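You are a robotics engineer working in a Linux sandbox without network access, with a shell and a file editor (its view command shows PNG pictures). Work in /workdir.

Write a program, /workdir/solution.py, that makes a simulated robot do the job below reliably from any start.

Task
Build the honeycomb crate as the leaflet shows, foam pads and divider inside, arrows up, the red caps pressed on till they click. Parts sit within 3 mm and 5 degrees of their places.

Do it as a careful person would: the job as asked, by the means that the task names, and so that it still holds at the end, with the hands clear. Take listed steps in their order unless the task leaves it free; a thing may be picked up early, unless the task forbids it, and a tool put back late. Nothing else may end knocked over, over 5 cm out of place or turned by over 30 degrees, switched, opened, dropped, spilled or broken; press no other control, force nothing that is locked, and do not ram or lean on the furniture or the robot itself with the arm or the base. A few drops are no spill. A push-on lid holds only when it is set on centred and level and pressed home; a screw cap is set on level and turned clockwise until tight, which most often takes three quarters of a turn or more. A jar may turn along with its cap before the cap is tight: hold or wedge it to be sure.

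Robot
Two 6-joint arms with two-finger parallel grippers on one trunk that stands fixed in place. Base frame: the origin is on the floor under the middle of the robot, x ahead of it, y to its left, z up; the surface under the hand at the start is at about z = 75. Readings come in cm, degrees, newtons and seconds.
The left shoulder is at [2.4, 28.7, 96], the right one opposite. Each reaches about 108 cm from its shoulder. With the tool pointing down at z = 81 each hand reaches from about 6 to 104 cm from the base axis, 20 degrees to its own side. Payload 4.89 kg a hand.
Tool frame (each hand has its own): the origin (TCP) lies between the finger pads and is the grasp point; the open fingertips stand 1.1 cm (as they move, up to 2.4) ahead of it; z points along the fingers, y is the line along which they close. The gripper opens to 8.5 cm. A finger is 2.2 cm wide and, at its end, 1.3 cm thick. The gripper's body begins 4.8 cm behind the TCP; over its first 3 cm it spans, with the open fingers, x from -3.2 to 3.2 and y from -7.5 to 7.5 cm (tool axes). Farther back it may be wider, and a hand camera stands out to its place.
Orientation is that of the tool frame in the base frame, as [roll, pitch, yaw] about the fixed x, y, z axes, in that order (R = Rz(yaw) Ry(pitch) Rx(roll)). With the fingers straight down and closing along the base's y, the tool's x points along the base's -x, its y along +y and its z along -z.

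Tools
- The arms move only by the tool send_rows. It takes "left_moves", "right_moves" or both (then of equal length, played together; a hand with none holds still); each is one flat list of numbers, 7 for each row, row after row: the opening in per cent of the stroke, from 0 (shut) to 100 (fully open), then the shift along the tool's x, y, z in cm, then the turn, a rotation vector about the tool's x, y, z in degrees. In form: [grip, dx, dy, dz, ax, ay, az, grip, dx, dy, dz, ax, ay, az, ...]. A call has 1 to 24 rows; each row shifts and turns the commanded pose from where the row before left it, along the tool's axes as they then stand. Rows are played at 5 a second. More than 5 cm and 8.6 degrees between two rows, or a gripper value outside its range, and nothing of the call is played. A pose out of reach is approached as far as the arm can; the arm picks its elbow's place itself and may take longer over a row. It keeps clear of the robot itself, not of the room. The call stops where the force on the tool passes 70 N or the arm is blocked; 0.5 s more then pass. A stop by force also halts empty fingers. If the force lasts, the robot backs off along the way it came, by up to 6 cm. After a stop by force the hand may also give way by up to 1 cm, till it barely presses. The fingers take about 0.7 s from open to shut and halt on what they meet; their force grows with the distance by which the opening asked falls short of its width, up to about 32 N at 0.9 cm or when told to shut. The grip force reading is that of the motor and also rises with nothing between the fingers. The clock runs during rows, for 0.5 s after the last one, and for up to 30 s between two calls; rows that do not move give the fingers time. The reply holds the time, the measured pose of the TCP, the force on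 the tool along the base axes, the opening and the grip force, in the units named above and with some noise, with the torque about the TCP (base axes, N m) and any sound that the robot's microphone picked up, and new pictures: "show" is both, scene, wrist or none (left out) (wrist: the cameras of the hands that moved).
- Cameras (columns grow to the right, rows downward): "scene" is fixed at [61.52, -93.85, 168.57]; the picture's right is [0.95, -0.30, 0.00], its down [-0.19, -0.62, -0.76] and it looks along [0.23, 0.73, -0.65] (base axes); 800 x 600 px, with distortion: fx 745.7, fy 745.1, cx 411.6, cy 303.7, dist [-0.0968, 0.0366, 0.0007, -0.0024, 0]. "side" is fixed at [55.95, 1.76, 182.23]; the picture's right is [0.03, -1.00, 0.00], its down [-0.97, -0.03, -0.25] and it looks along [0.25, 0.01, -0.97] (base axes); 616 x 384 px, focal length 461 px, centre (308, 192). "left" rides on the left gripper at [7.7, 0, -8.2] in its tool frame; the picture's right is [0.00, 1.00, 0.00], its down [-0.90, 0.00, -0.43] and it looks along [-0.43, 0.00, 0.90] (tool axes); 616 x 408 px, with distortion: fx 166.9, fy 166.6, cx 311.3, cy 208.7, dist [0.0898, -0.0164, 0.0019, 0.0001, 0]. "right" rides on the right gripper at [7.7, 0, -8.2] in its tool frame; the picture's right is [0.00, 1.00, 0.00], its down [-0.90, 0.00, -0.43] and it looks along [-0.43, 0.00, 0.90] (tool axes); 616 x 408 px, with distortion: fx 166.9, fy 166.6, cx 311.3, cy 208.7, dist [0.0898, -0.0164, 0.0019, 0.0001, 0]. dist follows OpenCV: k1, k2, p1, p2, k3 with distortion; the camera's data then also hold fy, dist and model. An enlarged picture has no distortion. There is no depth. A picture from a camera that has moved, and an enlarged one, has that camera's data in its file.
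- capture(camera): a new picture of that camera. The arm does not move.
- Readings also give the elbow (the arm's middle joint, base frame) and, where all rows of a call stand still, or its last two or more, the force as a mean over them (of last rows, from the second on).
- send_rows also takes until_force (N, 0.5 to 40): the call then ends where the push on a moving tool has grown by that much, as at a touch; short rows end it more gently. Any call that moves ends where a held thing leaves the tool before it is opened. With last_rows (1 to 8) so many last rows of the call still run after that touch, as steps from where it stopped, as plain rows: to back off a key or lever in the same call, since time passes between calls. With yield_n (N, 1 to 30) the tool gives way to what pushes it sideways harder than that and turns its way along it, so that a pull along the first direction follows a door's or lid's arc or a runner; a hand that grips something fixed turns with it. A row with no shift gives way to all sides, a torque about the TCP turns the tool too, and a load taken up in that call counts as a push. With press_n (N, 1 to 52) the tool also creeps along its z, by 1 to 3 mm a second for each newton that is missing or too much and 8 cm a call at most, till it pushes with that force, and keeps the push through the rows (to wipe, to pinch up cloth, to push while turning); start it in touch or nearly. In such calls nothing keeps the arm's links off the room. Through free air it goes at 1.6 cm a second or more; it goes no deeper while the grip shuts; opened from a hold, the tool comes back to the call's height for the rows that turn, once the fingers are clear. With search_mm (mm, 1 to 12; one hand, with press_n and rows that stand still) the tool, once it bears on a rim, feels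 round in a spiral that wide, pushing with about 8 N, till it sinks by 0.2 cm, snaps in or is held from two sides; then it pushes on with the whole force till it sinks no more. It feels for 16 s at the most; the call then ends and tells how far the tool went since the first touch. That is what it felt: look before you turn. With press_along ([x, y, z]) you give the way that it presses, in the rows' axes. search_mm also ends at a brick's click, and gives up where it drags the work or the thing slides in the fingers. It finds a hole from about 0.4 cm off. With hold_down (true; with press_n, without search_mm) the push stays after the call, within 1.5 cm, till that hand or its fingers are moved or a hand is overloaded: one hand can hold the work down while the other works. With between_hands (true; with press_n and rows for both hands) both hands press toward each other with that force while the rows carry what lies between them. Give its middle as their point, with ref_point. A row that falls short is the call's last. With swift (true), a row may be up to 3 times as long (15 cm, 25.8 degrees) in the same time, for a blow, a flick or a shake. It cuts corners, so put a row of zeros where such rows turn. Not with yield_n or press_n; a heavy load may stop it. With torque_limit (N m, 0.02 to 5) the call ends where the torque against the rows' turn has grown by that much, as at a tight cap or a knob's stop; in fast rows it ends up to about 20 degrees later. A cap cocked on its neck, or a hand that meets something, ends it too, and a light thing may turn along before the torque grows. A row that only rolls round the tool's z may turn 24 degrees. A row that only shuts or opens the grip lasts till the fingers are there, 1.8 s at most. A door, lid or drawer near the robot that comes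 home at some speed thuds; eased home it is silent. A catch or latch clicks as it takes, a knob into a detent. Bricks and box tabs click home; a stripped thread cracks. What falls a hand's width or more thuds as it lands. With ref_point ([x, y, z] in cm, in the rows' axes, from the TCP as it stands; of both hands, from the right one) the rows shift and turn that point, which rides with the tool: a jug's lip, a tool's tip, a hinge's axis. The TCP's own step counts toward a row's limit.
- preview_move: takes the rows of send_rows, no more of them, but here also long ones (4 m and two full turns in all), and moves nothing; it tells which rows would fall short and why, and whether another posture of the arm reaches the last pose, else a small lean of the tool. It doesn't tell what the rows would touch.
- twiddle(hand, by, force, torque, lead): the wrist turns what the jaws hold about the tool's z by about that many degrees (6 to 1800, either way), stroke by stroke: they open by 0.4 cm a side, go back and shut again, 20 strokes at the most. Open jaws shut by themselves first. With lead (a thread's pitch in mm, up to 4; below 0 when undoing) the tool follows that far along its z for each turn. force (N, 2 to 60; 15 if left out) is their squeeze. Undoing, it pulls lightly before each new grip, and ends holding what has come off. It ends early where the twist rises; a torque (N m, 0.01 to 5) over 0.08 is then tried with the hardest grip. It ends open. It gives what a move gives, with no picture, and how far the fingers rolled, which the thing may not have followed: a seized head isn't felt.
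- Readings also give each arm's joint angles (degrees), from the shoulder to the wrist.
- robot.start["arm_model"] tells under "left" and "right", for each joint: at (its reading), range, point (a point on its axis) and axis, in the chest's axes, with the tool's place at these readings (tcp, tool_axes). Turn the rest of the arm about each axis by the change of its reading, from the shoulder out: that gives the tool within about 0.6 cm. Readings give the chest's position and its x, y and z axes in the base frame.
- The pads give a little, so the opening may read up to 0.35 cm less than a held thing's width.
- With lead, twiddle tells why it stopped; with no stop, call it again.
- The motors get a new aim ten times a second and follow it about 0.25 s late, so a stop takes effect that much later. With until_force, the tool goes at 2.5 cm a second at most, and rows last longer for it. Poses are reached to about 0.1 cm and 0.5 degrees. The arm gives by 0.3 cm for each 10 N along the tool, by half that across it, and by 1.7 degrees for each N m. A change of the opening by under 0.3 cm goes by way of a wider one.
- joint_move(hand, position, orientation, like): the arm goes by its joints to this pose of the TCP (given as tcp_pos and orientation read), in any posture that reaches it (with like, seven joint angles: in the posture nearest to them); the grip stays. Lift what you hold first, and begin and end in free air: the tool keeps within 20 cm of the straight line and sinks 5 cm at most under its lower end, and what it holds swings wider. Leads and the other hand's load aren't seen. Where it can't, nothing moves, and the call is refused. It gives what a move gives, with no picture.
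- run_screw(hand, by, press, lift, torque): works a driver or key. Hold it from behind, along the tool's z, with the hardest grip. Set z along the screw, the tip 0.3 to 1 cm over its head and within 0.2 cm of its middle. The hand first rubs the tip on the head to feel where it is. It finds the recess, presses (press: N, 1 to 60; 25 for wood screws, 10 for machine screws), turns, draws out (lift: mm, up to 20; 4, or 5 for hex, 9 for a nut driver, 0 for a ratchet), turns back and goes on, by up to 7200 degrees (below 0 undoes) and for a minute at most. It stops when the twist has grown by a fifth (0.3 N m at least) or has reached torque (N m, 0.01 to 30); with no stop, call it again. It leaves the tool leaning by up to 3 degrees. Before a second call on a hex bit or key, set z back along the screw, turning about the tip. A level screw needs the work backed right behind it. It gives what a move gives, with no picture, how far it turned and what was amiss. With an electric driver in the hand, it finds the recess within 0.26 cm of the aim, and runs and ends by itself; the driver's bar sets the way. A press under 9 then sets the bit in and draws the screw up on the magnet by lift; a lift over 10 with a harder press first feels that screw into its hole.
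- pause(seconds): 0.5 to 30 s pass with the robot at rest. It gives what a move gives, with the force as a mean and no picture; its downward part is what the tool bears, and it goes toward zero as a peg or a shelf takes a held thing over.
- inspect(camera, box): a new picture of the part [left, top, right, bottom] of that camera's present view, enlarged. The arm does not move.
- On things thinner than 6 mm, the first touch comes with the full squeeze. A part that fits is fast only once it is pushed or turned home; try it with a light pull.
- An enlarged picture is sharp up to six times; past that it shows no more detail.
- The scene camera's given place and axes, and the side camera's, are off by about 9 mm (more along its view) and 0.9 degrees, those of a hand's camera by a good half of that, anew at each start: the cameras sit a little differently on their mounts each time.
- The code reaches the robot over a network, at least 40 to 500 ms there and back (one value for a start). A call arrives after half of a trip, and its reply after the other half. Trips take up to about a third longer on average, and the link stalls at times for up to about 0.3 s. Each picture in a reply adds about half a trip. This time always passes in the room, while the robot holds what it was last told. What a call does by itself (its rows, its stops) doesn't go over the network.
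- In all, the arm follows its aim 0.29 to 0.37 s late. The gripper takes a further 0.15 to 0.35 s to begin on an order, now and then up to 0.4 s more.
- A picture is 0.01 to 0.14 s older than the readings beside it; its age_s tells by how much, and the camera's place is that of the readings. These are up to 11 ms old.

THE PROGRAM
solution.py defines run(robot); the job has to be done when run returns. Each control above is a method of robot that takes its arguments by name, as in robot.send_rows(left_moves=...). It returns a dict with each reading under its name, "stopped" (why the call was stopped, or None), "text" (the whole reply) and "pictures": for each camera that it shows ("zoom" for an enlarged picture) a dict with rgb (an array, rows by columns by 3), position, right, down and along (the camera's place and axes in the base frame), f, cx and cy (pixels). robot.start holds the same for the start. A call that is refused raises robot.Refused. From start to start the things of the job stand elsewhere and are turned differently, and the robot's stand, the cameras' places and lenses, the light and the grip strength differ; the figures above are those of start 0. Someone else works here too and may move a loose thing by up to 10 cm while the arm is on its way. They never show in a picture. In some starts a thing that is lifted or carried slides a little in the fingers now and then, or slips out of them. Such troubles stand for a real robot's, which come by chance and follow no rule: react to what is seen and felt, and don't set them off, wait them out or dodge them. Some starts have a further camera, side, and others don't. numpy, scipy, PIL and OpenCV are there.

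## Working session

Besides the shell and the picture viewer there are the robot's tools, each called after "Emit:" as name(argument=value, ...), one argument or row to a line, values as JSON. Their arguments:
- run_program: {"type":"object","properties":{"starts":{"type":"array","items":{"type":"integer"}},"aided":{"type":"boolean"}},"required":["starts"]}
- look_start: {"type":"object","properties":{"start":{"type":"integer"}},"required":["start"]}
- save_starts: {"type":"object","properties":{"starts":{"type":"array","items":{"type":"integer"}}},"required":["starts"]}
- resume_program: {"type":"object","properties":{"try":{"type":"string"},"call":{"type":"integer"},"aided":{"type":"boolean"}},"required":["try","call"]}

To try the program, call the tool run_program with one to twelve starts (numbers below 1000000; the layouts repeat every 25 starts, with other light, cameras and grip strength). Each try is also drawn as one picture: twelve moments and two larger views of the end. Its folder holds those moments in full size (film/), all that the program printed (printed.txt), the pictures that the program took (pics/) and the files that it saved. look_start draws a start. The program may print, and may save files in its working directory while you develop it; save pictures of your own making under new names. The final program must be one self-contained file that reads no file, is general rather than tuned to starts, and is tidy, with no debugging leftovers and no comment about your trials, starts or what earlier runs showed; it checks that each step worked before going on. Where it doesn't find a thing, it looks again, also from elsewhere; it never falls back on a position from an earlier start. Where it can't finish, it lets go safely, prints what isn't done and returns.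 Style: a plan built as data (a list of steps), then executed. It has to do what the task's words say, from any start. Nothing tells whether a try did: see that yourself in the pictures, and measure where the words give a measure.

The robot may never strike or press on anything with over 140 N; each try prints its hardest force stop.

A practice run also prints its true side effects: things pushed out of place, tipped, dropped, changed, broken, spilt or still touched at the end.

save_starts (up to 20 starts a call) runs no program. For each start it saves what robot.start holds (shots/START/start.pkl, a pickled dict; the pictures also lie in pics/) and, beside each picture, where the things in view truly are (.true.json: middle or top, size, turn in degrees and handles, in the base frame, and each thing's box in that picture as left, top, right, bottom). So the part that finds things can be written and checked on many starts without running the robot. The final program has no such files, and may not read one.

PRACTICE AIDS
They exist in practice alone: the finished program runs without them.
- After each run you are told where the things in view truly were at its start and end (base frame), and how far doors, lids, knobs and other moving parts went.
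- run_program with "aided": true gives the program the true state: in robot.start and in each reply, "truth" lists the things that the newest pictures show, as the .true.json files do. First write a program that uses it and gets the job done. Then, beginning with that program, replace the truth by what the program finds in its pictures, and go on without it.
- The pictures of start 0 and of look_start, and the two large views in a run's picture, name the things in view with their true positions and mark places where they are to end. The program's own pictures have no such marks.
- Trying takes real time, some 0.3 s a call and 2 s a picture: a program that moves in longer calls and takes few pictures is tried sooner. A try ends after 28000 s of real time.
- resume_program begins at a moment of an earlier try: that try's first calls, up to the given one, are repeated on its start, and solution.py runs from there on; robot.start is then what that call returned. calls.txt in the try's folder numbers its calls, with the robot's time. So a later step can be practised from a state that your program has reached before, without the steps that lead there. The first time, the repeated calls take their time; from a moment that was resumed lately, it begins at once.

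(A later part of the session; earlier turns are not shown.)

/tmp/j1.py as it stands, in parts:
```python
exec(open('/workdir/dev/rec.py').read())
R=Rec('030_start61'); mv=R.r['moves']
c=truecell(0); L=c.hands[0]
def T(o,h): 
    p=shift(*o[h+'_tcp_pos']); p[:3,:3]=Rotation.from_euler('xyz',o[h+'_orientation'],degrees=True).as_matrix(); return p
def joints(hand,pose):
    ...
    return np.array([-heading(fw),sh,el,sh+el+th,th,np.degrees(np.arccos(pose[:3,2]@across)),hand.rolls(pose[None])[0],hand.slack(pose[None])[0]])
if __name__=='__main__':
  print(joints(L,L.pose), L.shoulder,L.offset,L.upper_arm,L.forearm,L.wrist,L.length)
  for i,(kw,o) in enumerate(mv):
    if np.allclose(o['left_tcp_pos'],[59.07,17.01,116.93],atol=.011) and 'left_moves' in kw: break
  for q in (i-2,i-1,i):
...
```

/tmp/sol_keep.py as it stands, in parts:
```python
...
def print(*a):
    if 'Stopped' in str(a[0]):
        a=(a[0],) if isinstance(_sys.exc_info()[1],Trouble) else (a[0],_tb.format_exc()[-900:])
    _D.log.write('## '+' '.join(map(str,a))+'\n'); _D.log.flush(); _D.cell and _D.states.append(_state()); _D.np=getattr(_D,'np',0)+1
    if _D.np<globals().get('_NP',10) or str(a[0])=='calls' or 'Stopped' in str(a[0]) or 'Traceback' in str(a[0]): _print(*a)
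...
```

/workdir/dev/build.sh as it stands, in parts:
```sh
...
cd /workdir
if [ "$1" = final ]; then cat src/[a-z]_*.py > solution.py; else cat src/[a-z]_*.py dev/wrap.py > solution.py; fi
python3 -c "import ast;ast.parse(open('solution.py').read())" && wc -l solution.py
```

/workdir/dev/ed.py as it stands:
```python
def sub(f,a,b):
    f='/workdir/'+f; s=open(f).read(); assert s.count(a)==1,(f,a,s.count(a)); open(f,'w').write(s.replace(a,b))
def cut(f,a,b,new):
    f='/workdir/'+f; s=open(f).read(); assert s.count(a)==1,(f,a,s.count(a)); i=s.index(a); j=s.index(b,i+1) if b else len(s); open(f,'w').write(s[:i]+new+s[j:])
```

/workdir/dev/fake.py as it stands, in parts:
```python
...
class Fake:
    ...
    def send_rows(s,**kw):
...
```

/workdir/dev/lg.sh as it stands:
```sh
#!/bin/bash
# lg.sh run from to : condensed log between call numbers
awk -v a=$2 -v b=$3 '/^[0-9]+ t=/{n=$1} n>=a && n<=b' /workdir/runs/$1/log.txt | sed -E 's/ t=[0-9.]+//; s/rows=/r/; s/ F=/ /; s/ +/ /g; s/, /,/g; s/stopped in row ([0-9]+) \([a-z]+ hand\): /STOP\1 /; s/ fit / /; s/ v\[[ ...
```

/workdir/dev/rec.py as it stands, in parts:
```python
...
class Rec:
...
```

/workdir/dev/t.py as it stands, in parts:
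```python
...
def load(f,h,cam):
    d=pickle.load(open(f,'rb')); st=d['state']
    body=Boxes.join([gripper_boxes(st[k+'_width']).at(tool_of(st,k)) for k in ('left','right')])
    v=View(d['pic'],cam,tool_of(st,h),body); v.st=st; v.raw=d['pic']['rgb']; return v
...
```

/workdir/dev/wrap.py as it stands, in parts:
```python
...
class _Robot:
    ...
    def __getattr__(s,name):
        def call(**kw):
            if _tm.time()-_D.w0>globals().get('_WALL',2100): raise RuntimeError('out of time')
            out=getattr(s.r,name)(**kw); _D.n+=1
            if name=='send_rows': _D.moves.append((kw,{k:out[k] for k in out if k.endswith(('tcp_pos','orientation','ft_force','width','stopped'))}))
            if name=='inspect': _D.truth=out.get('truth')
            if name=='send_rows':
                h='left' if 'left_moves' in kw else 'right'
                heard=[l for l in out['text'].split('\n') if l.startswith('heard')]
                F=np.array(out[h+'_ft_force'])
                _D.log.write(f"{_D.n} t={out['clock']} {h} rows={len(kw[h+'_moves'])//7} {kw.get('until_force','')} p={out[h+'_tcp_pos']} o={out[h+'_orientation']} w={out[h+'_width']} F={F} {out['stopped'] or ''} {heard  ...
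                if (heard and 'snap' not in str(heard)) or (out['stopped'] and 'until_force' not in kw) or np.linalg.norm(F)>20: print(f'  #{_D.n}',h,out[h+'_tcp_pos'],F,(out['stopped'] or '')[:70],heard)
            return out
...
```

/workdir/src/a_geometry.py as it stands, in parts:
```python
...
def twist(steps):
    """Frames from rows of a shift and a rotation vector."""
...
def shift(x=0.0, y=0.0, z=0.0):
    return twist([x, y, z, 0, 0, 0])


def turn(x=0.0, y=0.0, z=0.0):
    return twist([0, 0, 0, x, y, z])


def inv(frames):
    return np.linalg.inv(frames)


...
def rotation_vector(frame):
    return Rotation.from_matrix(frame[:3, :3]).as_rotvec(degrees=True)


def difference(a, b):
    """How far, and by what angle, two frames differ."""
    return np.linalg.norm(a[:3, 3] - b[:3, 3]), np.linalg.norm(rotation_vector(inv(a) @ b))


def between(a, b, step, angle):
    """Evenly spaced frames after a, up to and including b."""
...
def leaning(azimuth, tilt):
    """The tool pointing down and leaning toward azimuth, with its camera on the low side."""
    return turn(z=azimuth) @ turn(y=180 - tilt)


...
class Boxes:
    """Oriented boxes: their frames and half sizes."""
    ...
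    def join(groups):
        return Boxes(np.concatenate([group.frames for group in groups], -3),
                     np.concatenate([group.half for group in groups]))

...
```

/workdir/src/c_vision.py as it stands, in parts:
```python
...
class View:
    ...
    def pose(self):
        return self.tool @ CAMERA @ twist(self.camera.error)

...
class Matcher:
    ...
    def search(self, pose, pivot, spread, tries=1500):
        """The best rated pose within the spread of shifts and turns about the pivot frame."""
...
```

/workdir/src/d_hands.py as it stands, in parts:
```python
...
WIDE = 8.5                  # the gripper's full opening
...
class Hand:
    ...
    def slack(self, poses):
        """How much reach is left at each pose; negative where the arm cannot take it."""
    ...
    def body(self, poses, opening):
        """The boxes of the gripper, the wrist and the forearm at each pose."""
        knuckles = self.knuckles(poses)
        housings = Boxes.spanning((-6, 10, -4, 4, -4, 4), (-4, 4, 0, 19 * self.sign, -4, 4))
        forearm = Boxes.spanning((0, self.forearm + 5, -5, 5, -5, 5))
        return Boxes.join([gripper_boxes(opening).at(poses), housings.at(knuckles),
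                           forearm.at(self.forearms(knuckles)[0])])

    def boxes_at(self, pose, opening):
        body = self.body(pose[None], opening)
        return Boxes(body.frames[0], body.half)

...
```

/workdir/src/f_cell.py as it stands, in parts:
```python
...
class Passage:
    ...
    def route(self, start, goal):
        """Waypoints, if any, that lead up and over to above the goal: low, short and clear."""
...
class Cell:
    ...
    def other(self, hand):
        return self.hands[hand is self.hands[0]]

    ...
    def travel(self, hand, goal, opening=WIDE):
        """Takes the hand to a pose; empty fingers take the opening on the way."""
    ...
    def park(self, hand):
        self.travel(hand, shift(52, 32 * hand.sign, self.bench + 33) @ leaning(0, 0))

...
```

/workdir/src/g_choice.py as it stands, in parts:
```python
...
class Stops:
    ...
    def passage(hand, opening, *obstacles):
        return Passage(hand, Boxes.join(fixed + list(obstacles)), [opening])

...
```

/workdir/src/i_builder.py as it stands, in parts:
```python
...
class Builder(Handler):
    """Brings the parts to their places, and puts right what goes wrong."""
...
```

```bash
cd /workdir; dev/lg.sh 031_start64 500 510; echo; dev/lg.sh 031_start64 587 626 | grep -v "^[0-9]* [LR] r1 " | head -70
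```

```text
500 R r1 [76.26,-24.24,85.3] [-179.8,0.4,-89.4] w=1.04 [0.5 0.4 0.5] 
501 R r6 20 [76.31,-24.27,88.26] [-179.6,0.8,-88.9] w=1.04 [-0.4 -0.7 -0.1] 
## HANDOVER long wall from R
502 L r13 [52.07,32.12,107.93] [180.0,0.3,179.9] w=8.48 [-0.5 -0.4 0.6] 
503 R r20 [70.73,-19.76,101.04] [145.1,-16.5,-160.1] w=1.04 [ 1. 0. -0.5] 
504 L r22 [65.43,-16.59,115.57] [-179.9,24.2,159.8] w=8.48 [ 0.2 -0.1 0.5] 
506 L r13 [68.3,-14.41,115.59] [179.5,24.0,99.8] w=8.48 [ 0.3 0.1 -0.4] 
 fit240 long wall [ 66.52 -15.48 93.69 35.12 17.13 20.02] e=0.95 c=0.89 err [ 0.02 0.04 -0.02] tilt 38.6/38
 fit241 long wall [ 66.52 -15.48 93.69 35.12 17.13 20.02] e=0.94 c=0.89 err [ 0.02 0.04 -0.02] tilt 38.6/38
 fit242 long wall [ 66.52 -15.48 93.69 35.12 17.13 20.02] e=0.95 c=0.89 err [ 0.02 0.04 -0.02] tilt 38.6/38
 hold long wall True 0.32 0.7 
509 L r24 [61.15,-15.65,109.91] [148.2,31.1,143.1] w=2.4 [0. 0.1 0.3] 
## the L hand was stopped on its way; trying again
510 R r6 20 [70.77,-19.75,104.06] [144.6,-16.3,-159.5] w=1.04 [ 0.4 -0.2 -0.3] 

587 R r11 10 [67.96,4.31,94.35] [179.9,-0.1,-89.9] w=2.0 [ 0.2 -0.7 0. ] 
 fit278 long wall [ 68. 4.12 80.26 0. 0. -90.04] e=0.94 c=0.88 err [-0. -0.08 -0.07] tilt 0.0/0
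 fit279 long wall [ 68.03 4.11 80.21 0.12 0.18 -89.98] e=0.95 c=0.88 err [ 0.02 -0.11 -0.11] tilt 0.2/0
 fit280 long wall [ 68.03 4.11 80.21 0.11 0.19 -89.98] e=0.95 c=0.88 err [ 0.02 -0.11 -0.11] tilt 0.2/0
== 13 look over the crate
590 R r14 [55.65,-15.66,112.68] [179.9,35.3,-134.8] w=8.51 [-0.9 -0.3 -0.2] 
591 L r15 [75.96,4.15,102.02] [-179.8,12.0,-179.8] w=8.51 [-0.3 -0.8 0.4] 
593 L r22 [78.22,9.34,106.91] [179.9,24.2,60.0] w=8.51 [ 0.8 -0.1 0.2] 
595 L r13 [71.95,9.72,100.77] [-179.7,36.1,120.3] w=8.51 [ 0.5 -0.1 0.2] 
 fit281 base [75.24 4.06 80.26 0. 0. 89.81] e=0.98 c=0.83 
 fit282 pad [79.02 4. 80.29 -1.2 -0.04 90.03] e=0.93 c=0.90 err [-0. -0. -0.03] tilt 1.2/0
 fit283 pad [79. 3.99 80.26 0. 0. 90.03] e=0.92 c=0.90 err [ 0. -0.01 -0.07] tilt 0.0/0
 fit284 pad [71.82 3.99 80.32 -0.3 -0.08 89.96] e=0.95 c=0.94 err [ 0.02 -0.02 -0. ] tilt 0.3/0
 fit285 pad [71.82 3.97 80.26 0. 0. 89.97] e=0.95 c=0.94 err [ 0.02 -0.03 -0.07] tilt 0.0/0
 fit286 post [ 68.02 14.61 80.37 -0.12 0.11 -89.76] e=0.94 c=0.47 err [-0.02 -0.04 0.12] tilt 0.2/0
 fit287 post [ 82.52 14.51 80.31 0.01 0.08 179.52] e=0.90 c=0.61 err [ 0.06 -0.04 0.06] tilt 0.1/0
 fit288 post [68. -6.6 80.27 -0.86 0.12 0.45] e=0.93 c=0.70 err [-0.04 -0.15 0.01] tilt 0.9/0
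 fit289 post [82.48 -6.55 80.29 -0.11 0.38 88.68] e=0.91 c=0.87 err [ 0.03 -0.05 0.04] tilt 0.4/0
 fit290 divider [75.25 4.08 80.09 0.24 -0.5 89.79] e=0.95 c=0.70 err [-0.04 -0.06 -0.16] tilt 0.6/0
 fit291 divider [75.33 4.03 80.26 0. 0. 90. ] e=0.93 c=0.70 err [ 0.03 -0.07 0.01] tilt 0.0/0
 fit292 long wall [82.35 4.06 80.3 0.26 -0.22 90.06] e=0.97 c=0.95 err [-0.12 0.04 -0.02] tilt 0.3/0
 fit293 long wall [ 67.94 4.13 80.14 -0.13 0.3 -90.2 ] e=0.98 c=0.96 err [-0.05 -0.09 -0.19] tilt 0.3/0
== 14 slide in a short wall
597 L r13 [55.63,23.75,112.55] [-179.9,35.1,135.1] w=8.51 [ 0.4 0.1 -0.4] 
598 R r14 [69.73,-21.7,91.64] [180.0,-9.8,-89.2] w=2.02 [-0.4 -0.1 -0.8] 
599 R r3 10 [69.72,-21.6,90.3] [180.0,-9.8,-89.2] w=2.02 [-0.3 0.1 0.3] 
 fit294 short wall [ 69.73 -24.65 75.76 0. 0. 90.2 ] e=0.88 c=0.80 err [ 0.03 -0.15 -0.07] tilt 0.0/0
 fit295 short wall [ 70.6 -24.69 75.76 0. 0. 89.84] e=0.93 c=0.88 err [ 0.9 -0.19 -0.07] tilt 0.0/0
 fit296 short wall [ 69.75 -24.65 75.76 0. 0. 90.11] e=0.79 c=0.80 err [ 0.05 -0.15 -0.07] tilt 0.0/0
## the short wall is not where it was; trying again
601 R r10 [67.55,-20.76,94.98] [-179.8,-0.1,-59.5] w=8.49 [-0.8 0.2 0. ] 
603 R r24 [69.31,-21.28,95.16] [-166.1,0.2,155.6] w=8.49 [-0.4 -0.1 0.2] 
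604 R r13 [70.18,-21.57,95.24] [180.0,24.2,80.4] w=8.49 [0.5 0.2 0.2] 
606 R r16 [70.4,-24.69,95.47] [-179.9,11.7,160.4] w=8.49 [-0.5 1.1 0.4] 
608 R r16 [68.24,-27.13,95.26] [-179.9,24.1,-119.9] w=8.49 [-0.2 -0.3 0. ] 
 fit297 short wall [ 69.7 -24.49 75.59 0.06 -0.06 90.08] e=0.88 c=0.95 err [ 0. 0.01 -0.24] tilt 0.1/0
 fit298 short wall [ 69.69 -24.48 75.57 0.15 -0.13 90.07] e=0.89 c=0.95 err [ 0. 0.01 -0.26] tilt 0.2/0
 fit299 short wall [ 74.52 14.1 81.17 8.82 -8.53 171.47] e=0.11 c=0.17 err [ 5.65 39.25 5.24] tilt 12.2/0
610 R r22 [71.98,-28.39,97.07] [179.9,0.0,120.2] w=8.49 [ 0.2 -0.1 0.5] 
612 R r19 [67.66,-26.19,97.52] [-179.9,24.2,-139.7] w=8.49 [-0.2 -0.6 0. ] 
614 R r13 [69.53,-23.61,97.7] [-179.9,12.0,-79.9] w=8.49 [-0.6 -0.5 0. ] 
 fit300 short wall [ 69.66 -24.54 75.71 0.17 0.46 89.48] e=0.92 c=0.94 err [-0.03 0. -0.11] tilt 0.5/0
 fit301 short wall [ 69.67 -24.49 75.76 -0. -0. 89.55] e=0.91 c=0.94 err [-0.03 0.01 -0.07] tilt 0.0/0
 fit302 short wall [ 69.74 -24.42 75.57 0.15 -0.13 90.18] e=0.85 c=0.96 err [ 0.06 0.07 -0.26] tilt 0.2/0
 fit303 short wall [ 69.67 -24.49 75.76 -0. -0. 89.55] e=0.90 c=0.94 err [-0.03 0.01 -0.07] tilt 0.0/0
616 R r13 [55.53,-15.72,112.65] [-179.8,35.3,-134.6] w=8.49 [0.4 0.4 0.5] 
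617 L r15 [75.99,3.99,101.98] [-179.8,11.8,-179.9] w=8.51 [ 0.3 -0.4 -0.5] 
619 L r22 [78.24,9.41,106.74] [179.8,24.3,59.9] w=8.51 [0.3 0.3 0.3] 
621 L r13 [71.93,9.72,100.77] [-179.7,36.4,120.2] w=8.51 [-0.2 0. -0.1] 
 fit304 base [75.23 4.1 80.26 0. 0. 89.79] e=0.98 c=0.83 
 fit305 pad [78.98 4.03 80.28 0.41 -0.21 90.07] e=0.92 c=0.90 err [-0.01 0.03 -0.05] tilt 0.5/0
 fit306 pad [78.99 4.03 80.26 0. 0. 90.03] e=0.92 c=0.91 err [-0.01 0.03 -0.07] tilt 0.0/0
 fit307 pad [71.83 3.99 80.3 -0.77 -0.31 90.01] e=0.96 c=0.94 err [ 0.02 -0.01 -0.02] tilt 0.8/0
 fit308 pad [71.82 3.99 80.26 0. 0. 90.01] e=0.96 c=0.95 err [ 0.02 -0.01 -0.07] tilt 0.0/0
 fit309 post [ 68.02 14.67 80.35 -0.15 0.24 -89.91] e=0.94 c=0.46 err [-0.01 -0.01 0.09] tilt 0.3/0
 fit310 post [ 82.51 14.52 80.29 -0.01 0.03 179.44] e=0.88 c=0.61 err [ 0.05 -0.02 0.04] tilt 0.0/0
 fit311 post [68. -6.56 80.24 -0.69 0.14 0.44] e=0.93 c=0.75 err [-0.04 -0.13 -0.01] tilt 0.7/0
 fit312 post [82.49 -6.49 80.26 -0.25 0.15 88.38] e=0.91 c=0.89 err [ 0.03 -0.01 0.01] tilt 0.3/0
 fit313 divider [75.23 4.08 80.06 0.28 -0.38 89.77] e=0.95 c=0.70 err [-0.05 -0.05 -0.19] tilt 0.5/0
 fit314 divider [75.34 4.05 80.26 0. 0. 90.02] e=0.93 c=0.71 err [ 0.04 -0.05 0.01] tilt 0.0/0
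 fit315 long wall [82.33 4.04 80.29 0.48 0.02 90.18] e=0.96 c=0.93 err [-0.13 0.04 -0.03] tilt 0.5/0
 fit316 long wall [ 67.95 4.2 80.11 -0. 0.34 -90.21] e=0.97 c=0.96 err [-0.05 -0.03 -0.22] tilt 0.3/0
623 L r13 [55.52,23.66,112.52] [-179.9,35.1,134.9] w=8.51 [-0.3 -0.1 0.7] 
624 R r24 [69.69,-27.28,91.79] [179.9,-10.0,89.7] w=1.97 [-0.5 0.3 0. ] 
625 R r4 10 [69.66,-27.27,90.3] [179.9,-10.0,89.8] w=1.97 [-0.5 -0.1 0.1] 
 fit317 short wall [ 69.7 -24.12 75.76 -0. -0. 89.75] e=0.72 c=0.80 err [ 0. 0.38 -0.07] tilt 0.0/0
 fit318 short wall [ 68.78 -25.46 75.76 -0. -0. 89.26] e=0.85 c=0.91 err [-0.92 -0.96 -0.07] tilt 0.0/0
 fit319 short wall [ 69.7 -24.12 75.76 -0. -0. 89.68] e=0.71 c=0.80 err [ 0. 0.38 -0.07] tilt 0.0/0
## the short wall is not where it was; trying again
```

```bash
cd /workdir; cat > /tmp/j4.py <<'E'
exec(open('/tmp/j1.py').read().replace("__name__=='__main__'","0").replace("Rec('030_start61')","Rec(sys.argv[1])"))
pos=eval(sys.argv[2]); s=sys.argv[3]; H=c.hands[s=='right']; O=c.other(H)
for i,(kw,o) in enumerate(mv):
    if np.allclose(o[s+'_tcp_pos'],pos,atol=.011) and s+'_moves' in kw: break
ob=O.boxes_at(T(o,O.side),o[O.side+'_width'])
def gaps(p):
    b=H.boxes_at(p,o[s+'_width']); g=np.array([[Boxes(b.frames[a:a+1],b.half[a:a+1]).gaps(Boxes(ob.frames[k:k+1],ob.half[k:k+1]),far=30.)[0] for k in range(len(ob.half))] for a in range(len(b.half))])
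    return g.min().round(1),np.unravel_index(g.argmin(),g.shape)
p=T(mv[i-1][1],s)
for r in np.reshape(mv[i][0][s+'_moves'],(-1,7)):
    p=p@twist(r[1:]); print(p[:3,3].round(1),joints(H,p).round(0),*gaps(p))
print('actual',T(o,s)[:3,3],joints(H,T(o,s)).round(0),*gaps(T(o,s)),len(ob.half))
E
python3 /tmp/j4.py 031_start64 "[61.15,-15.65,109.91]" left | sed 's/np.int64//g' | tail -16
```

```text
[ 62.2 -15.5 110.7] [ 45.  33.  67. 128.  28.  61.  -2.   8.] 5.2 ((0), (3))
[ 61.4 -15.7 110.1] [ 47.  34.  67. 127.  26.  55.  -9.   6.] 5.7 ((0), (3))
[ 60.6 -15.8 109.5] [ 48.  36.  65. 123.  22.  49. -17.   4.] 6.3 ((0), (3))
[ 59.9 -16.  108.9] [ 50.  38.  63. 118.  17.  43. -26.   3.] 6.8 ((0), (3))
[ 59.1 -16.1 108.2] [ 52.  40.  60. 111.  10.  39. -36.   2.] 6.1 ((12), (17))
[ 59.1 -16.1 108.2] [ 52.  40.  60. 111.  10.  39. -36.   2.] 6.1 ((12), (17))
[ 58.7 -16.2 108. ] [ 51.  38.  64. 117.  15.  41. -39.   2.] 7.3 ((9), (14))
[ 58.4 -16.2 107.7] [ 51.  37.  68. 123.  19.  44. -42.   3.] 7.5 ((9), (14))
[ 58.  -16.3 107.4] [ 51.  35.  71. 129.  23.  46. -44.   4.] 7.6 ((7), (14))
[ 57.7 -16.4 107.1] [ 50.  34.  75. 135.  27.  49. -47.   4.] 7.6 ((7), (14))
[ 57.3 -16.4 106.8] [ 50.  33.  78. 141.  31.  51. -51.   5.] 7.6 ((7), (14))
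[ 57.  -16.5 106.6] [ 50.  32.  82. 148.  35.  53. -54.   5.] 7.7 ((7), (14))
[ 56.6 -16.6 106.3] [ 50.  31.  85. 154.  39.  55. -57.   6.] 7.7 ((7), (14))
[ 56.2 -16.6 106. ] [ 49.  31.  88. 161.  43.  57. -61.   6.] 8.4 ((7), (14))
[ 55.9 -16.7 105.7] [ 49.  30.  90. 167.  47.  58. -64.   7.] 9.0 ((7), (14))
actual [ 61.15 -15.65 109.91] [ 47.  34.  67. 126.  25.  53. -11.   5.] 5.9 ((0), (3)) 18
```

```bash
cd /workdir; cat > /tmp/j5.py <<'E'
exec(open('/tmp/j1.py').read().replace("__name__=='__main__'","0"))
rows=[]
for d in sorted(glob.glob('/workdir/runs/0[23][01789]*/rec.pkl')):
    mv=pickle.load(open(d,'rb'))['moves']
    for (k0,o0),(kw,o) in zip(mv,mv[1:]):
        h='left' if 'left_moves' in kw else 'right'; H=c.hands[h=='right']
        p=T(o0,h)
        for r in np.reshape(kw[h+'_moves'],(-1,7)): p=p@twist(r[1:])
        dd=difference(p,T(o,h)); j=joints(H,T(o,h))
        rows.append((j[0]*H.sign,d[14:25],h,j.round(0),T(o,h)[:3,3].round(0),round(dd[0],1) if not o['stopped'] else -1))
rows.sort(key=lambda r:-r[0])
for r in rows[:14]: print(*r[1:])
print('short:')
seen=set()
for r in rows:
    if r[-1]>1.2 and (r[1],tuple(r[4]//4)) not in seen: seen.add((r[1],tuple(r[4]//4))); print(*r[1:])
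E
python3 /tmp/j5.py | head -50
```

```text
030_start61 left [ 70.  63.  56.  47. -72.  39.  48.   2.] [ 32. -13.  82.] 12.0
030_start61 left [ 70.  89.   0.  48. -42.  54.  -6.  -1.] [ 33. -29.  76.] 1.7
030_start61 left [ 70.  89.   0.  47. -42.  54.  -7.  -1.] [ 33. -29.  76.] 1.8
030_start61 left [ 69.  88.   3.  49. -42.  55.  -9.  -0.] [ 33. -29.  76.] 50.8
030_start61 left [ 69.  89.   1.  48. -42.  55.  -9.  -0.] [ 33. -29.  76.] 8.3
030_start61 left [ 69.  88.   3.  50. -41.  54.  -8.  -0.] [ 34. -29.  76.] 11.6
030_start61 left [ 69.  87.   4.  51. -41.  54.  -8.  -0.] [ 34. -29.  76.] 11.6
030_start61 left [ 69.  88.   2.  49. -42.  54.  -5.  -0.] [ 34. -29.  76.] 11.0
030_start61 left [ 69.  89.   0.  49. -40.  54.  -8.  -1.] [ 34. -29.  76.] 11.6
030_start61 left [ 69.  88.   3.  51. -40.  52.  -5.  -0.] [ 35. -29.  75.] 27.0
030_start61 left [ 69.  88.   4.  51. -40.  54.  -7.  -0.] [ 35. -29.  75.] 11.6
030_start61 left [ 69.  89.   0.  50. -39.  54.  -6.  -1.] [ 35. -29.  75.] 9.1
030_start61 left [ 68.  89.   0.  47. -42.  54.  -5.  -1.] [ 35. -29.  76.] 11.0
030_start61 left [ 68.  87.   2.  48. -42.  53.  -5.  -0.] [ 36. -28.  77.] 10.9
short:
030_start61 left [ 70.  63.  56.  47. -72.  39.  48.   2.] [ 32. -13.  82.] 12.0
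030_start61 left [ 70.  89.   0.  48. -42.  54.  -6.  -1.] [ 33. -29.  76.] 1.7
030_start61 left [ 69.  88.   3.  51. -40.  52.  -5.  -0.] [ 35. -29.  75.] 27.0
030_start61 left [ 68.  87.   2.  48. -42.  53.  -5.  -0.] [ 36. -28.  77.] 10.9
030_start61 left [ 61.  85.   4.  48. -41.  56.  15.  -0.] [ 42. -25.  79.] 27.7
030_start61 left [ 61.  85.   2.  48. -40.  55.  16.  -0.] [ 43. -25.  80.] 11.7
030_start61 left [ 61.  83.   6.  50. -39.  55.  16.  -0.] [ 44. -25.  80.] 11.5
030_start61 left [54. 89.  0. 88. -1. 63. -6. -1.] [ 57. -34.  76.] 11.9
030_start61 left [54. 87.  2. 83. -6. 62. -8. -0.] [ 56. -32.  77.] 11.9
030_start61 left [ 54.  86.   2.  77. -10.  62. -10.  -0.] [ 55. -30.  78.] 9.3
030_start61 left [ 54.  86.   0.  70. -15.  62. -12.  -1.] [ 54. -28.  79.] 11.8
030_start61 left [ 54.  85.   0.  65. -19.  62. -14.  -1.] [ 53. -27.  80.] 4.3
030_start61 left [ 54.  68.  30.  77. -21.  62. -15.   2.] [ 52. -24.  82.] 34.8
031_start64 left [ 47.  34.  67. 126.  25.  53. -11.   5.] [ 61. -16. 110.] 6.8
030_start61 left [ 44.  74.  19. 113.  20.  97. 142.   1.] [ 65. -38.  87.] 10.1
030_start61 right [ -33.   52.   32.   93.    9.   96. -147.    3.] [ 72.  14. 104.] 3.3
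030_start61 right [ -33.   53.   23.   83.    6.   94. -147.    1.] [ 71.  13. 108.] 5.0
030_start61 right [ -32.   59.   12.   73.    3.   91. -148.   -0.] [ 71.  13. 107.] 5.0
030_start62 left [ 28.  52. 128. 273.  93. 106. -91.  -2.] [46. -2. 94.] 8.4
030_start62 left [ 23.  68.   0.  52. -15.  74.  99.  -1.] [ 76.   5. 102.] 20.1
030_start62 left [ 21.  61.   4.  53. -12.  67. 172.  -1.] [ 78.  11. 110.] 6.9
030_start62 left [ 16.  60.   3.  53. -10.  80.  93.  -0.] [ 78.  12. 110.] 1.3
030_start61 left [15.  6. 82. 98. 10. 82. 47. 15.] [ 59.  17. 117.] 8.6
030_start61 left [  10.   46.  134.  273.   94.  130. -100.   -2.] [49.  5. 97.] 6.6
030_start61 right [ -3.  -9. 105. 118.  22.  73. -29.  12.] [ 55. -19. 116.] 13.2
030_start61 left [  2.  59. 151. 245.  35. 136. -59.  -4.] [40. 10. 76.] 8.2
030_start61 left [ -3.  52. 154. 236.  30. 139. -52.  -6.] [41. 12. 78.] 7.3
030_start61 right [ 12. -14. 115. 122.  21.  47. -69.   4.] [ 55. -22. 117.] 11.9
030_start61 right [  19.   -1.  101.   70.  -31.   24. -158.   -1.] [ 57. -22. 118.] 10.6
```

```bash
cd /workdir; cat > solution.py <<'E'
def run(robot):
    print(robot.start['text'][:1500])
    for rows in ([28,-1,0,0,0,0,0],[28,1,0,0,0,0,0],[28,0,3,0,0,0,0],[28,0,-3,0,0,0,0],[28,0,0,3,0,0,0],[28,0,0,-3,0,0,0],[28,0,0,0,8,0,0],[28,0,0,0,-8,0,0],[28,0,0,0,0,8,0],[28,0,0,0,0,-8,0],[28,0,0,0,0,0,8],[28,0,0,0,0,0,-8]):
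        print(rows, robot.preview_move(left_moves=rows)['text'][:300])
E
```

```text
(no output)
```

Emit:
resume_program(
  try="031_start64",
  call=509,
)

```text
start 64: the program ran to its end; ended at 1069 s after 12 calls; force stops 0; side effects: kd long0 is still touched; picture: runs/032_start64/film.png
truly, at the start (base frame, cm): corner post middle [90.5, -16.0, 82.1], turned -90.0 degrees; corner post middle [90.5, -20.0, 82.1], turned 0.0 degrees; corner post middle [89.5, -25.0, 82.1], turned 90.0 degrees; corner post middle [89.5, -31.0, 82.1], turned 180.0 degrees; short wall middle [66.4, -24.5, 80.8], turned -90.0 degrees; short wall middle [69.7, -24.5, 80.8], turned -90.0 degrees; white divider middle [73.0, -24.5, 80.0], turned -90.0 degrees; long wall middle [76.3, -24.5, 80.8], turned -90.0 degrees; long wall middle [79.6, -24.5, 80.8], turned -90.0 degrees; foam pad middle [89.2, 31.0, 76.0], turned -89.0 degrees; foam pad middle [97.5, 28.5, 76.0], turned -88.0 degrees; crate lid middle [73.6, 38.1, 77.2], turned -101.0 degrees; corner cap middle [90.5, 14.8, 75.9], turned 1.0 degrees; corner cap middle [92.7, 9.8, 75.9], turned -15.0 degrees; corner cap middle [90.1, 2.6, 75.9], turned -2.0 degrees; corner cap middle [96.1, 0.4, 75.9], turned -23.0 degrees
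truly, at the end (base frame, cm): corner post middle [82.0, 13.9, 86.7], turned 180.0 degrees; corner post middle [76.9, -6.4, 81.8], turned 109.0 degrees; corner post middle [95.3, 0.4, 76.5], turned 117.0 degrees; corner post middle [68.7, 13.9, 86.6], turned -89.0 degrees; short wall middle [66.4, -24.5, 80.8], turned -90.0 degrees; short wall middle [69.7, -24.5, 80.8], turned -90.0 degrees; white divider middle [73.0, -24.5, 80.0], turned -90.0 degrees; long wall middle [67.8, -16.7, 98.0], turned -160.0 degrees; long wall middle [82.5, 4.8, 90.4], turned -89.0 degrees; foam pad middle [78.6, 5.3, 81.3], turned -90.0 degrees; foam pad middle [71.7, 5.3, 81.3], turned -88.0 degrees; crate lid middle [73.6, 38.1, 77.2], turned -101.0 degrees; corner cap middle [86.1, 30.0, 75.9], turned -11.0 degrees; corner cap middle [88.2, 35.9, 75.9], turned -24.0 degrees; corner cap middle [91.1, 27.0, 75.9], turned -7.0 degrees; corner cap middle [94.2, 34.0, 75.9], turned -28.0 degrees
proached as far as the arm can: row 13 (row 13: joint 3 at its end (1 is at the shoulder); short by 0.8 cm and 6.0 degrees)
right_tcp_pos: [70.81, -19.95, 103.6]
right_orientation: [145.1, -17.0, -160.5]
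right_ft_force: [-0.7, 0.4, -0.2]
right_moment: [0.0, -0.02, 0.02]
right_width: 1.0
right_gripper_force: 31.3
right_joint angles: [-1.9, 38.7, 0.0, 53.8, 63.7, 63.6, -23.0]
right_elbow: [32.52, -42.19, 129.41]
left joints allow a turn about the tool's z of: [220.0, -130.0]
chest position: [0.02, -0.01, 95.98]
chest axes: [[1.0, -0.0001, -0.0001], [0.0001, 1.0, 0.0001], [0.0001, -0.0001, 1.0]]
[28, -1, 0, 0, 0, 0, 0] left hand would fall short: row 1 (row 1: joint 3 at its end (1 is at the shoulder); short by 0.8 cm and 0.0 degrees; no clear posture reaches the last pose from here; it does with the tool turned by [-24.0, 7.0, -16.0] degrees about the base axes)
[28, 1, 0, 0, 0, 0, 0] every row is in reach
[28, 0, 3, 0, 0, 0, 0] every row is in reach
[28, 0, -3, 0, 0, 0, 0] left hand would fall short: row 1 (row 1: joint 3 at its end (1 is at the shoulder); short by 2.6 cm and 0.0 degrees; no clear posture reaches the last pose from here; it does with the tool turned by [-24.0, 7.0, -16.0] degrees about the base axes)
[28, 0, 0, 3, 0, 0, 0] every row is in reach
[28, 0, 0, -3, 0, 0, 0] left hand would fall short: row 1 (row 1: joint 3 at its end (1 is at the shoulder); short by 2.1 cm and 0.0 degrees; no clear posture reaches the last pose from here; it does with the tool turned by [-24.0, 7.0, -16.0] degrees about the base axes)
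[28, 0, 0, 0, 8, 0, 0] every row is in reach
[28, 0, 0, 0, -8, 0, 0] left hand would fall short: row 1 (row 1: joint 3 at its end (1 is at the shoulder); short by 0.1 cm and 7.0 degrees; no clear posture reaches the last pose from here; it does with the tool turned by [-24.0, 7.0, -16.0] degrees about the base axes)
[28, 0, 0, 0, 0, 8, 0] left hand would fall short: row 1 (row 1: joint 3 at its end (1 is at the shoulder); short by 0.1 cm and 8.0 degrees; no clear posture reaches the last pose from here; it does with the tool turned by [-17.0, -15.0, -20.0] degrees about the base axes)
[28, 0, 0, 0, 0, -8, 0] left hand would fall short: row 1 (row 1: the arm would meet the other arm; short by 0.0 cm and 6.0 degrees; no clear posture reaches the last pose from here; it does with the tool turned by [-11.0, 4.0, -9.0] degrees about the base axes)
[28, 0, 0, 0, 0, 0, 8] every row is in reach
[28, 0, 0, 0, 0, 0, -8] every row is in reach
```

```bash
cd /workdir; head -c 1200 runs/032_start64/printed.txt; dev/lg.sh 031_start64 502 509
```

```text
clock: 1068.1
left_tcp_pos: [60.5, -18.71, 120.88]
left_orientation: [144.6, 32.8, 163.5]
left_ft_force: [0.8, 0.8, -1.2]
left_moment: [0.0, 0.0, -0.01]
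left_width: 2.37
left_gripper_force: 0.2
left_joint angles: [51.0, 57.3, 0.0, 5.4, 65.7, 136.6, 44.0]
left_elbow: [28.06, 13.63, 119.09]
left hand out of reach, approached as far as the arm can: row 13 (row 13: joint 3 at its end (1 is at the shoulder); short by 0.8 cm and 6.0 degrees)
right_tcp_pos: [70.81, -19.95, 103.6]
right_orientation: [145.1, -17.0, -160.5]
right_ft_force: [-0.7, 0.4, -0.2]
right_moment: [0.0, -0.02, 0.02]
right_width: 1.0
right_gripper_force: 31.3
right_joint angles: [-1.9, 38.7, 0.0, 53.8, 63.7, 63.6, -23.0]
right_elbow: [32.52, -42.19, 129.41]
left joints allow a turn about the tool's z of: [220.0, -130.0]
chest position: [0.02, -0.01, 95.98]
chest axes: [[1.0, -0.0001, -0.0001], [0.0001, 1.0, 0.0001], [0.0001, -0.0001, 1.0]]
[28, -1, 0, 0, 0, 0, 0] left hand would fall short: row 1 (row 1: joint 3 at its end (1 is at the shoulder); short by 0.8 cm and 0.0 degrees; no clear posture reaches the last pose from here; it does with the tool turned by [-24.0, 7.0, -16.0] degrees about the base axes)
[28, 1, 0, 502 L r13 [52.07,32.12,107.93] [180.0,0.3,179.9] w=8.48 [-0.5 -0.4 0.6] 
503 R r20 [70.73,-19.76,101.04] [145.1,-16.5,-160.1] w=1.04 [ 1. 0. -0.5] 
504 L r22 [65.43,-16.59,115.57] [-179.9,24.2,159.8] w=8.48 [ 0.2 -0.1 0.5] 
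506 L r13 [68.3,-14.41,115.59] [179.5,24.0,99.8] w=8.48 [ 0.3 0.1 -0.4] 
 fit240 long wall [ 66.52 -15.48 93.69 35.12 17.13 20.02] e=0.95 c=0.89 err [ 0.02 0.04 -0.02] tilt 38.6/38
 fit241 long wall [ 66.52 -15.48 93.69 35.12 17.13 20.02] e=0.94 c=0.89 err [ 0.02 0.04 -0.02] tilt 38.6/38
 fit242 long wall [ 66.52 -15.48 93.69 35.12 17.13 20.02] e=0.95 c=0.89 err [ 0.02 0.04 -0.02] tilt 38.6/38
 hold long wall True 0.32 0.7 
509 L r24 [61.15,-15.65,109.91] [148.2,31.1,143.1] w=2.4 [0. 0.1 0.3] 
## the L hand was stopped on its way; trying again
```

```bash
cd /workdir; python3 - <<'E'
exec(open('/workdir/dev/ed.py').read())
sub('dev/wrap.py',"""                F=np.array(out[h+'_ft_force'])
""","""                F=np.array(out[h+'_ft_force']); heard+=[l[l.find('can:'):] for l in out['text'].split('\\n') if 'as far as the arm can' in l]
""")
E
cat src/[a-z]_*.py > solution.py; cat >> solution.py <<'E'
import re,pickle
def run(robot):
    c=Builder(robot); L,R=c.hands; out=[]
    rng=np.random.default_rng(1)
    for h in c.hands: c.park(h)
    for k in range(6):
        A,B=(L,R) if k%2 else (R,L)
        c.park(B)
        while True:
            p=shift(*rng.uniform((60,-12,104),(72,12,110)))@twist([0,0,0,*rng.uniform(-40,40,2),0])@turn(z=rng.uniform(-180,180))@leaning(0,0)
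            if A.slack(p[None])[0]>3 and c.passage(A).route(A.pose,p): break
        c.travel(A,p,2.0)
        n=0
        while n<40:
            q=shift(*A.pose[:3,3]+rng.uniform((-25,-20,-8),(5,20,25)))@twist([0,0,0,*rng.uniform(-60,60,2),0])@turn(z=rng.uniform(-180,180))@leaning(0,0)
            path=between(B.pose,q,2.5,7)
            if len(path)>24 or B.slack(path).min()<1: continue
            g=B.body(path,WIDE).gaps(A.boxes,far=30.)
            if g.min()>7 : continue
            n+=1
            rows=[x for ch in inv([B.pose,*path[:-1]])@path for x in (100,*ch[:3,3],*rotation_vector(ch))]
            t=robot.preview_move(**{B.side+'_moves':[float(x) for x in rows]})['text']
            out.append((B.side,A.pose,A.opening,path,t))
    pickle.dump(out,open('probe.pkl','wb'))
E
```

```text
(no output)
```

Emit:
run_program(
  starts=[0],
  aided=true,
)

```text
start 0: the program ran to its end; ended at 137 s after 255 calls; force stops 0; side effects: none; picture: runs/033_start0/film.png
truly, at the start (base frame, cm): corner post middle [90.5, -16.0, 82.1], turned -90.0 degrees; corner post middle [90.5, -20.0, 82.1], turned 0.0 degrees; corner post middle [89.5, -25.0, 82.1], turned 90.0 degrees; corner post middle [89.5, -31.0, 82.1], turned 180.0 degrees; short wall middle [66.4, -24.5, 80.8], turned -90.0 degrees; short wall middle [69.7, -24.5, 80.8], turned -90.0 degrees; white divider middle [73.0, -24.5, 80.0], turned -90.0 degrees; long wall middle [76.3, -24.5, 80.8], turned -90.0 degrees; long wall middle [79.6, -24.5, 80.8], turned -90.0 degrees; foam pad middle [89.0, 31.0, 76.0], turned -90.0 degrees; foam pad middle [97.9, 31.8, 76.0], turned -91.0 degrees; crate lid middle [75.2, 37.7, 77.2], turned -89.0 degrees; corner cap middle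 [91.2, 17.8, 75.9], turned -25.0 degrees; corner cap middle [91.8, 8.1, 75.9], turned -12.0 degrees; corner cap middle [91.0, 1.1, 75.9], turned 27.0 degrees; corner cap middle [93.0, -4.8, 75.9], turned 6.0 degrees
truly, at the end (base frame, cm): corner post middle [90.5, -16.0, 82.1], turned -90.0 degrees; corner post middle [90.5, -20.0, 82.1], turned 0.0 degrees; corner post middle [89.5, -25.0, 82.1], turned 90.0 degrees; corner post middle [89.5, -31.0, 82.1], turned 180.0 degrees; short wall middle [66.4, -24.5, 80.8], turned -90.0 degrees; short wall middle [69.7, -24.5, 80.8], turned -90.0 degrees; white divider middle [73.0, -24.5, 80.0], turned -90.0 degrees; long wall middle [76.3, -24.5, 80.8], turned -90.0 degrees; long wall middle [79.6, -24.5, 80.8], turned -90.0 degrees; foam pad middle [89.0, 31.0, 76.0], turned -90.0 degrees; foam pad middle [97.9, 31.8, 76.0], turned -91.0 degrees; crate lid middle [75.2, 37.7, 77.2], turned -89.0 degrees; corner cap middle [91.2, 17.8, 75.9], turned -25.0 degrees; corner cap middle [91.8, 8.1, 75.9], turned -12.0 degrees; corner cap middle [91.0, 1.1, 75.9], turned 27.0 degrees; corner cap middle [93.0, -4.8, 75.9], turned 6.0 degrees
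```

```bash
cd /workdir; cat > /tmp/j6.py <<'E'
exec(open('/tmp/j1.py').read().replace("__name__=='__main__'","0"))
import re,collections
out=pickle.load(open('runs/033_start0/probe.pkl','rb')); res=[]; cnt=collections.Counter()
def pair(b,ob):
    g=np.array([[Boxes(b.frames[a:a+1],b.half[a:a+1]).gaps(Boxes(ob.frames[k:k+1],ob.half[k:k+1]),far=40.)[0] for k in range(len(ob.half))] for a in range(len(b.half))])
    return g
for side,ap,ao,path,t in out:
    B=c.hands[side=='right']; A=c.other(B); ob=A.boxes_at(ap,ao)
    m=re.search(r'\(row (\d+): ([^;]*);',t); why=m and m.group(2); cnt[why]+=1
    if m:
        k=int(m.group(1))-1
        g=pair(B.boxes_at(path[k],WIDE),ob); g0=pair(B.boxes_at(path[max(k-1,0)],WIDE),ob)
        res.append((round(g.min(),1),round(g0.min(),1),side,tuple(int(x) for x in np.unravel_index(g.argmin(),g.shape)),why[:30],joints(B,path[k]).round(0)))
print(cnt)
res.sort(key=lambda r:-r[0])
for r in res[:22]: print(*r)
print(np.percentile([r[0] for r in res],[10,25,50,75,90]))
E
python3 /tmp/j6.py
```

```text
Counter({None: 137, 'the arm would meet the other arm': 103})
0.8 3.7 right (12, 17) the arm would meet the other a [-59.  35.  55.  78. -12. 137.  74.   3.]
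0.6 1.5 right (13, 15) the arm would meet the other a [-19.  -0.  90.  92.   2. 114. -21.   9.]
0.5 1.6 left (12, 15) the arm would meet the other a [ 24.  11.  92. 132.  28. 115. -74.   9.]
0.2 1.7 right (2, 15) the arm would meet the other a [-23.  24.  49.  48. -25.  51. 100.   5.]
0.2 0.5 right (12, 15) the arm would meet the other a [-27.  -3.  95.  84.  -7.  98. -90.  15.]
-0.1 1.9 right (12, 12) the arm would meet the other a [ -9.   6.  88.  78. -16.  76.  -1.  13.]
-0.2 1.6 left (5, 17) the arm would meet the other a [ 43.   6.  97. 172.  68.  92. -32.  17.]
-0.3 -0.1 left (5, 12) the arm would meet the other a [  25.   25.   44.   68.   -2.   89. -110.    6.]
-0.3 -0.5 left (14, 15) the arm would meet the other a [  33.    2.   95.  137.   40.   82. -142.    8.]
-0.3 1.9 right (12, 12) the arm would meet the other a [-16.   3. 107. 116.   6. 107.  44.  12.]
-0.4 0.8 right (12, 15) the arm would meet the other a [-44.  25.  71. 120.  23.  90. 143.   8.]
-0.4 -0.6 right (14, 15) the arm would meet the other a [-46.  17.  71.  94.   7. 136. 132.   3.]
-0.4 0.1 right (12, 15) the arm would meet the other a [-45.  17.  96. 128.  15. 113. -43.  10.]
-0.4 1.3 right (3, 12) the arm would meet the other a [ -0.  21.  65.  52. -33.  63. -42.   8.]
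-0.5 0.1 left (11, 13) the arm would meet the other a [ 20.  20.  67.  81.  -6. 109. -40.  11.]
-0.5 1.2 left (8, 15) the arm would meet the other a [ 28.  11.  62.  80.   7.  86. -74.  11.]
-0.6 -0.4 right (13, 15) the arm would meet the other a [-46.  29.  80. 158.  49.  93.  48.  16.]
-0.7 1.0 left (0, 15) the arm would meet the other a [ 30.   4. 121. 194.  69.  90.  88.  15.]
-0.7 0.3 right (12, 15) the arm would meet the other a [-48.  31.  60.  97.   6. 130. -55.   5.]
-0.7 2.2 right (12, 12) the arm would meet the other a [-30.  24.  76.  71. -29.  98. -37.  15.]
-0.7 0.5 right (2, 15) the arm would meet the other a [ -8.   0.  83.  72. -11.  69.  -8.  10.]
-0.8 1.4 left (12, 15) the arm would meet the other a [23. 19. 77. 91. -5. 60. 47.  7.]
[-3.9  -2.65 -1.7  -0.9  -0.4 ]
```

```bash
cd /workdir; python3 - <<'E'
import pickle,numpy as np
mv=pickle.load(open('runs/031_start64/rec.pkl','rb'))['moves']
i=[k for k,(kw,o) in enumerate(mv) if np.allclose(o['left_tcp_pos'],[61.15,-15.65,109.91],atol=.011) and 'left_moves' in kw][0]
s=''.join(open(f).read() for f in sorted(__import__('glob').glob('src/[a-z]_*.py')))
s+=f'''
def P(p,o):
    q=shift(*p); q[:3,:3]=Rotation.from_euler('xyz',o,degrees=True).as_matrix(); return q
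def run(robot):
    c=Builder(robot); L,R=c.hands
    for h in c.hands: c.park(h)
    c.travel(R,P([70.73,-19.76,101.04],[145.1,-16.5,-160.1]),1.0)
    c.travel(L,P([68.3,-14.41,115.59],[179.5,24.0,99.8]))
    print(c.link.readings['text'][:600])
    print(robot.preview_move(left_moves={mv[i][0]['left_moves']})['text'])
    print(robot.send_rows(left_moves={mv[i][0]['left_moves']})['text'][:700])
'''
open('solution.py','w').write(s)
E
```

```text
(no output)
```

Emit:
run_program(
  starts=[0],
  aided=true,
)

```text
start 0: the program ran to its end; ended at 18 s after 6 calls; force stops 0; side effects: none; picture: runs/034_start0/film.png
truly, at the start (base frame, cm): corner post middle [90.5, -16.0, 82.1], turned -90.0 degrees; corner post middle [90.5, -20.0, 82.1], turned 0.0 degrees; corner post middle [89.5, -25.0, 82.1], turned 90.0 degrees; corner post middle [89.5, -31.0, 82.1], turned 180.0 degrees; short wall middle [66.4, -24.5, 80.8], turned -90.0 degrees; short wall middle [69.7, -24.5, 80.8], turned -90.0 degrees; white divider middle [73.0, -24.5, 80.0], turned -90.0 degrees; long wall middle [76.3, -24.5, 80.8], turned -90.0 degrees; long wall middle [79.6, -24.5, 80.8], turned -90.0 degrees; foam pad middle [89.0, 31.0, 76.0], turned -90.0 degrees; foam pad middle [97.9, 31.8, 76.0], turned -91.0 degrees; crate lid middle [75.2, 37.7, 77.2], turned -89.0 degrees; corner cap middle [91.2, 17.8, 75.9], turned -25.0 degrees; corner cap middle [91.8, 8.1, 75.9], turned -12.0 degrees; corner cap middle [91.0, 1.1, 75.9], turned 27.0 degrees; corner cap middle [93.0, -4.8, 75.9], turned 6.0 degrees
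truly, at the end (base frame, cm): corner post middle [90.5, -16.0, 82.1], turned -90.0 degrees; corner post middle [90.5, -20.0, 82.1], turned 0.0 degrees; corner post middle [89.5, -25.0, 82.1], turned 90.0 degrees; corner post middle [89.5, -31.0, 82.1], turned 180.0 degrees; short wall middle [66.4, -24.5, 80.8], turned -90.0 degrees; short wall middle [69.7, -24.5, 80.8], turned -90.0 degrees; white divider middle [73.0, -24.5, 80.0], turned -90.0 degrees; long wall middle [76.3, -24.5, 80.8], turned -90.0 degrees; long wall middle [79.6, -24.5, 80.8], turned -90.0 degrees; foam pad middle [89.0, 31.0, 76.0], turned -90.0 degrees; foam pad middle [97.9, 31.8, 76.0], turned -91.0 degrees; crate lid middle [75.2, 37.7, 77.2], turned -89.0 degrees; corner cap middle [91.2, 17.8, 75.9], turned -25.0 degrees; corner cap middle [91.8, 8.1, 75.9], turned -12.0 degrees; corner cap middle [91.0, 1.1, 75.9], turned 27.0 degrees; corner cap middle [93.0, -4.8, 75.9], turned 6.0 degrees
clock: 14.2
left_tcp_pos: [67.8, -14.12, 115.79]
left_orientation: [179.7, 24.0, 99.9]
left_ft_force: [0.8, 0.1, -0.7]
left_mean force: [0.24, -0.44, 0.52]
left_moment: [-0.01, 0.04, 0.01]
left_width: 8.53
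left_gripper_force: 0.0
left_joint angles: [27.6, 38.2, 0.0, 43.2, 96.8, 71.4, -49.9]
left_elbow: [28.93, 29.37, 129.39]
right_tcp_pos: [70.81, -19.69, 101.18]
right_orientation: [145.0, -16.4, -160.2]
right_ft_force: [0.7, -1.0, 0.5]
right_mean force: [-0.28, 0.01, -0.34]
right_moment: [-0.02, 0.0, 0.0]
right_width: 0.93
right_gripper_force: 0.2
right_joint angles: [-1.7, 38.8, 0.0, 57.2, 6
left hand would fall short: row 12, 13, 14 (row 12: the arm would meet the other arm; short by 0.8 cm and 6.0 degrees; another posture of the arm reaches the last pose)
clock: 17.8
left_tcp_pos: [60.84, -15.3, 110.01]
left_orientation: [148.6, 31.0, 142.7]
left_ft_force: [0.8, -0.3, -0.8]
left_moment: [-0.01, 0.02, 0.0]
left_width: 2.37
left_gripper_force: 0.1
left_joint angles: [46.8, 33.5, 0.0, 68.2, 127.2, 125.9, 10.2]
left_elbow: [21.23, 24.46, 131.31]
left hand out of reach, approached as far as the arm can: row 12 (row 12: the arm would meet the other arm; short by 0.7 cm and 6.0 degrees)
right_tcp_pos: [70.8, -19.69, 101.18]
right_orientation: [145.0, -16.4, -160.2]
right_ft_force: [0.8, 0.1, -0.2]
right_moment: [0.0, 0.01, 0.04]
right_width: 0.93
right_gripper_force: 0.1
right_joint angles: [-1.7, 38.8, 0.0, 57.2, 67.6, 63.4, -23.2]
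right_elbow: [32
```

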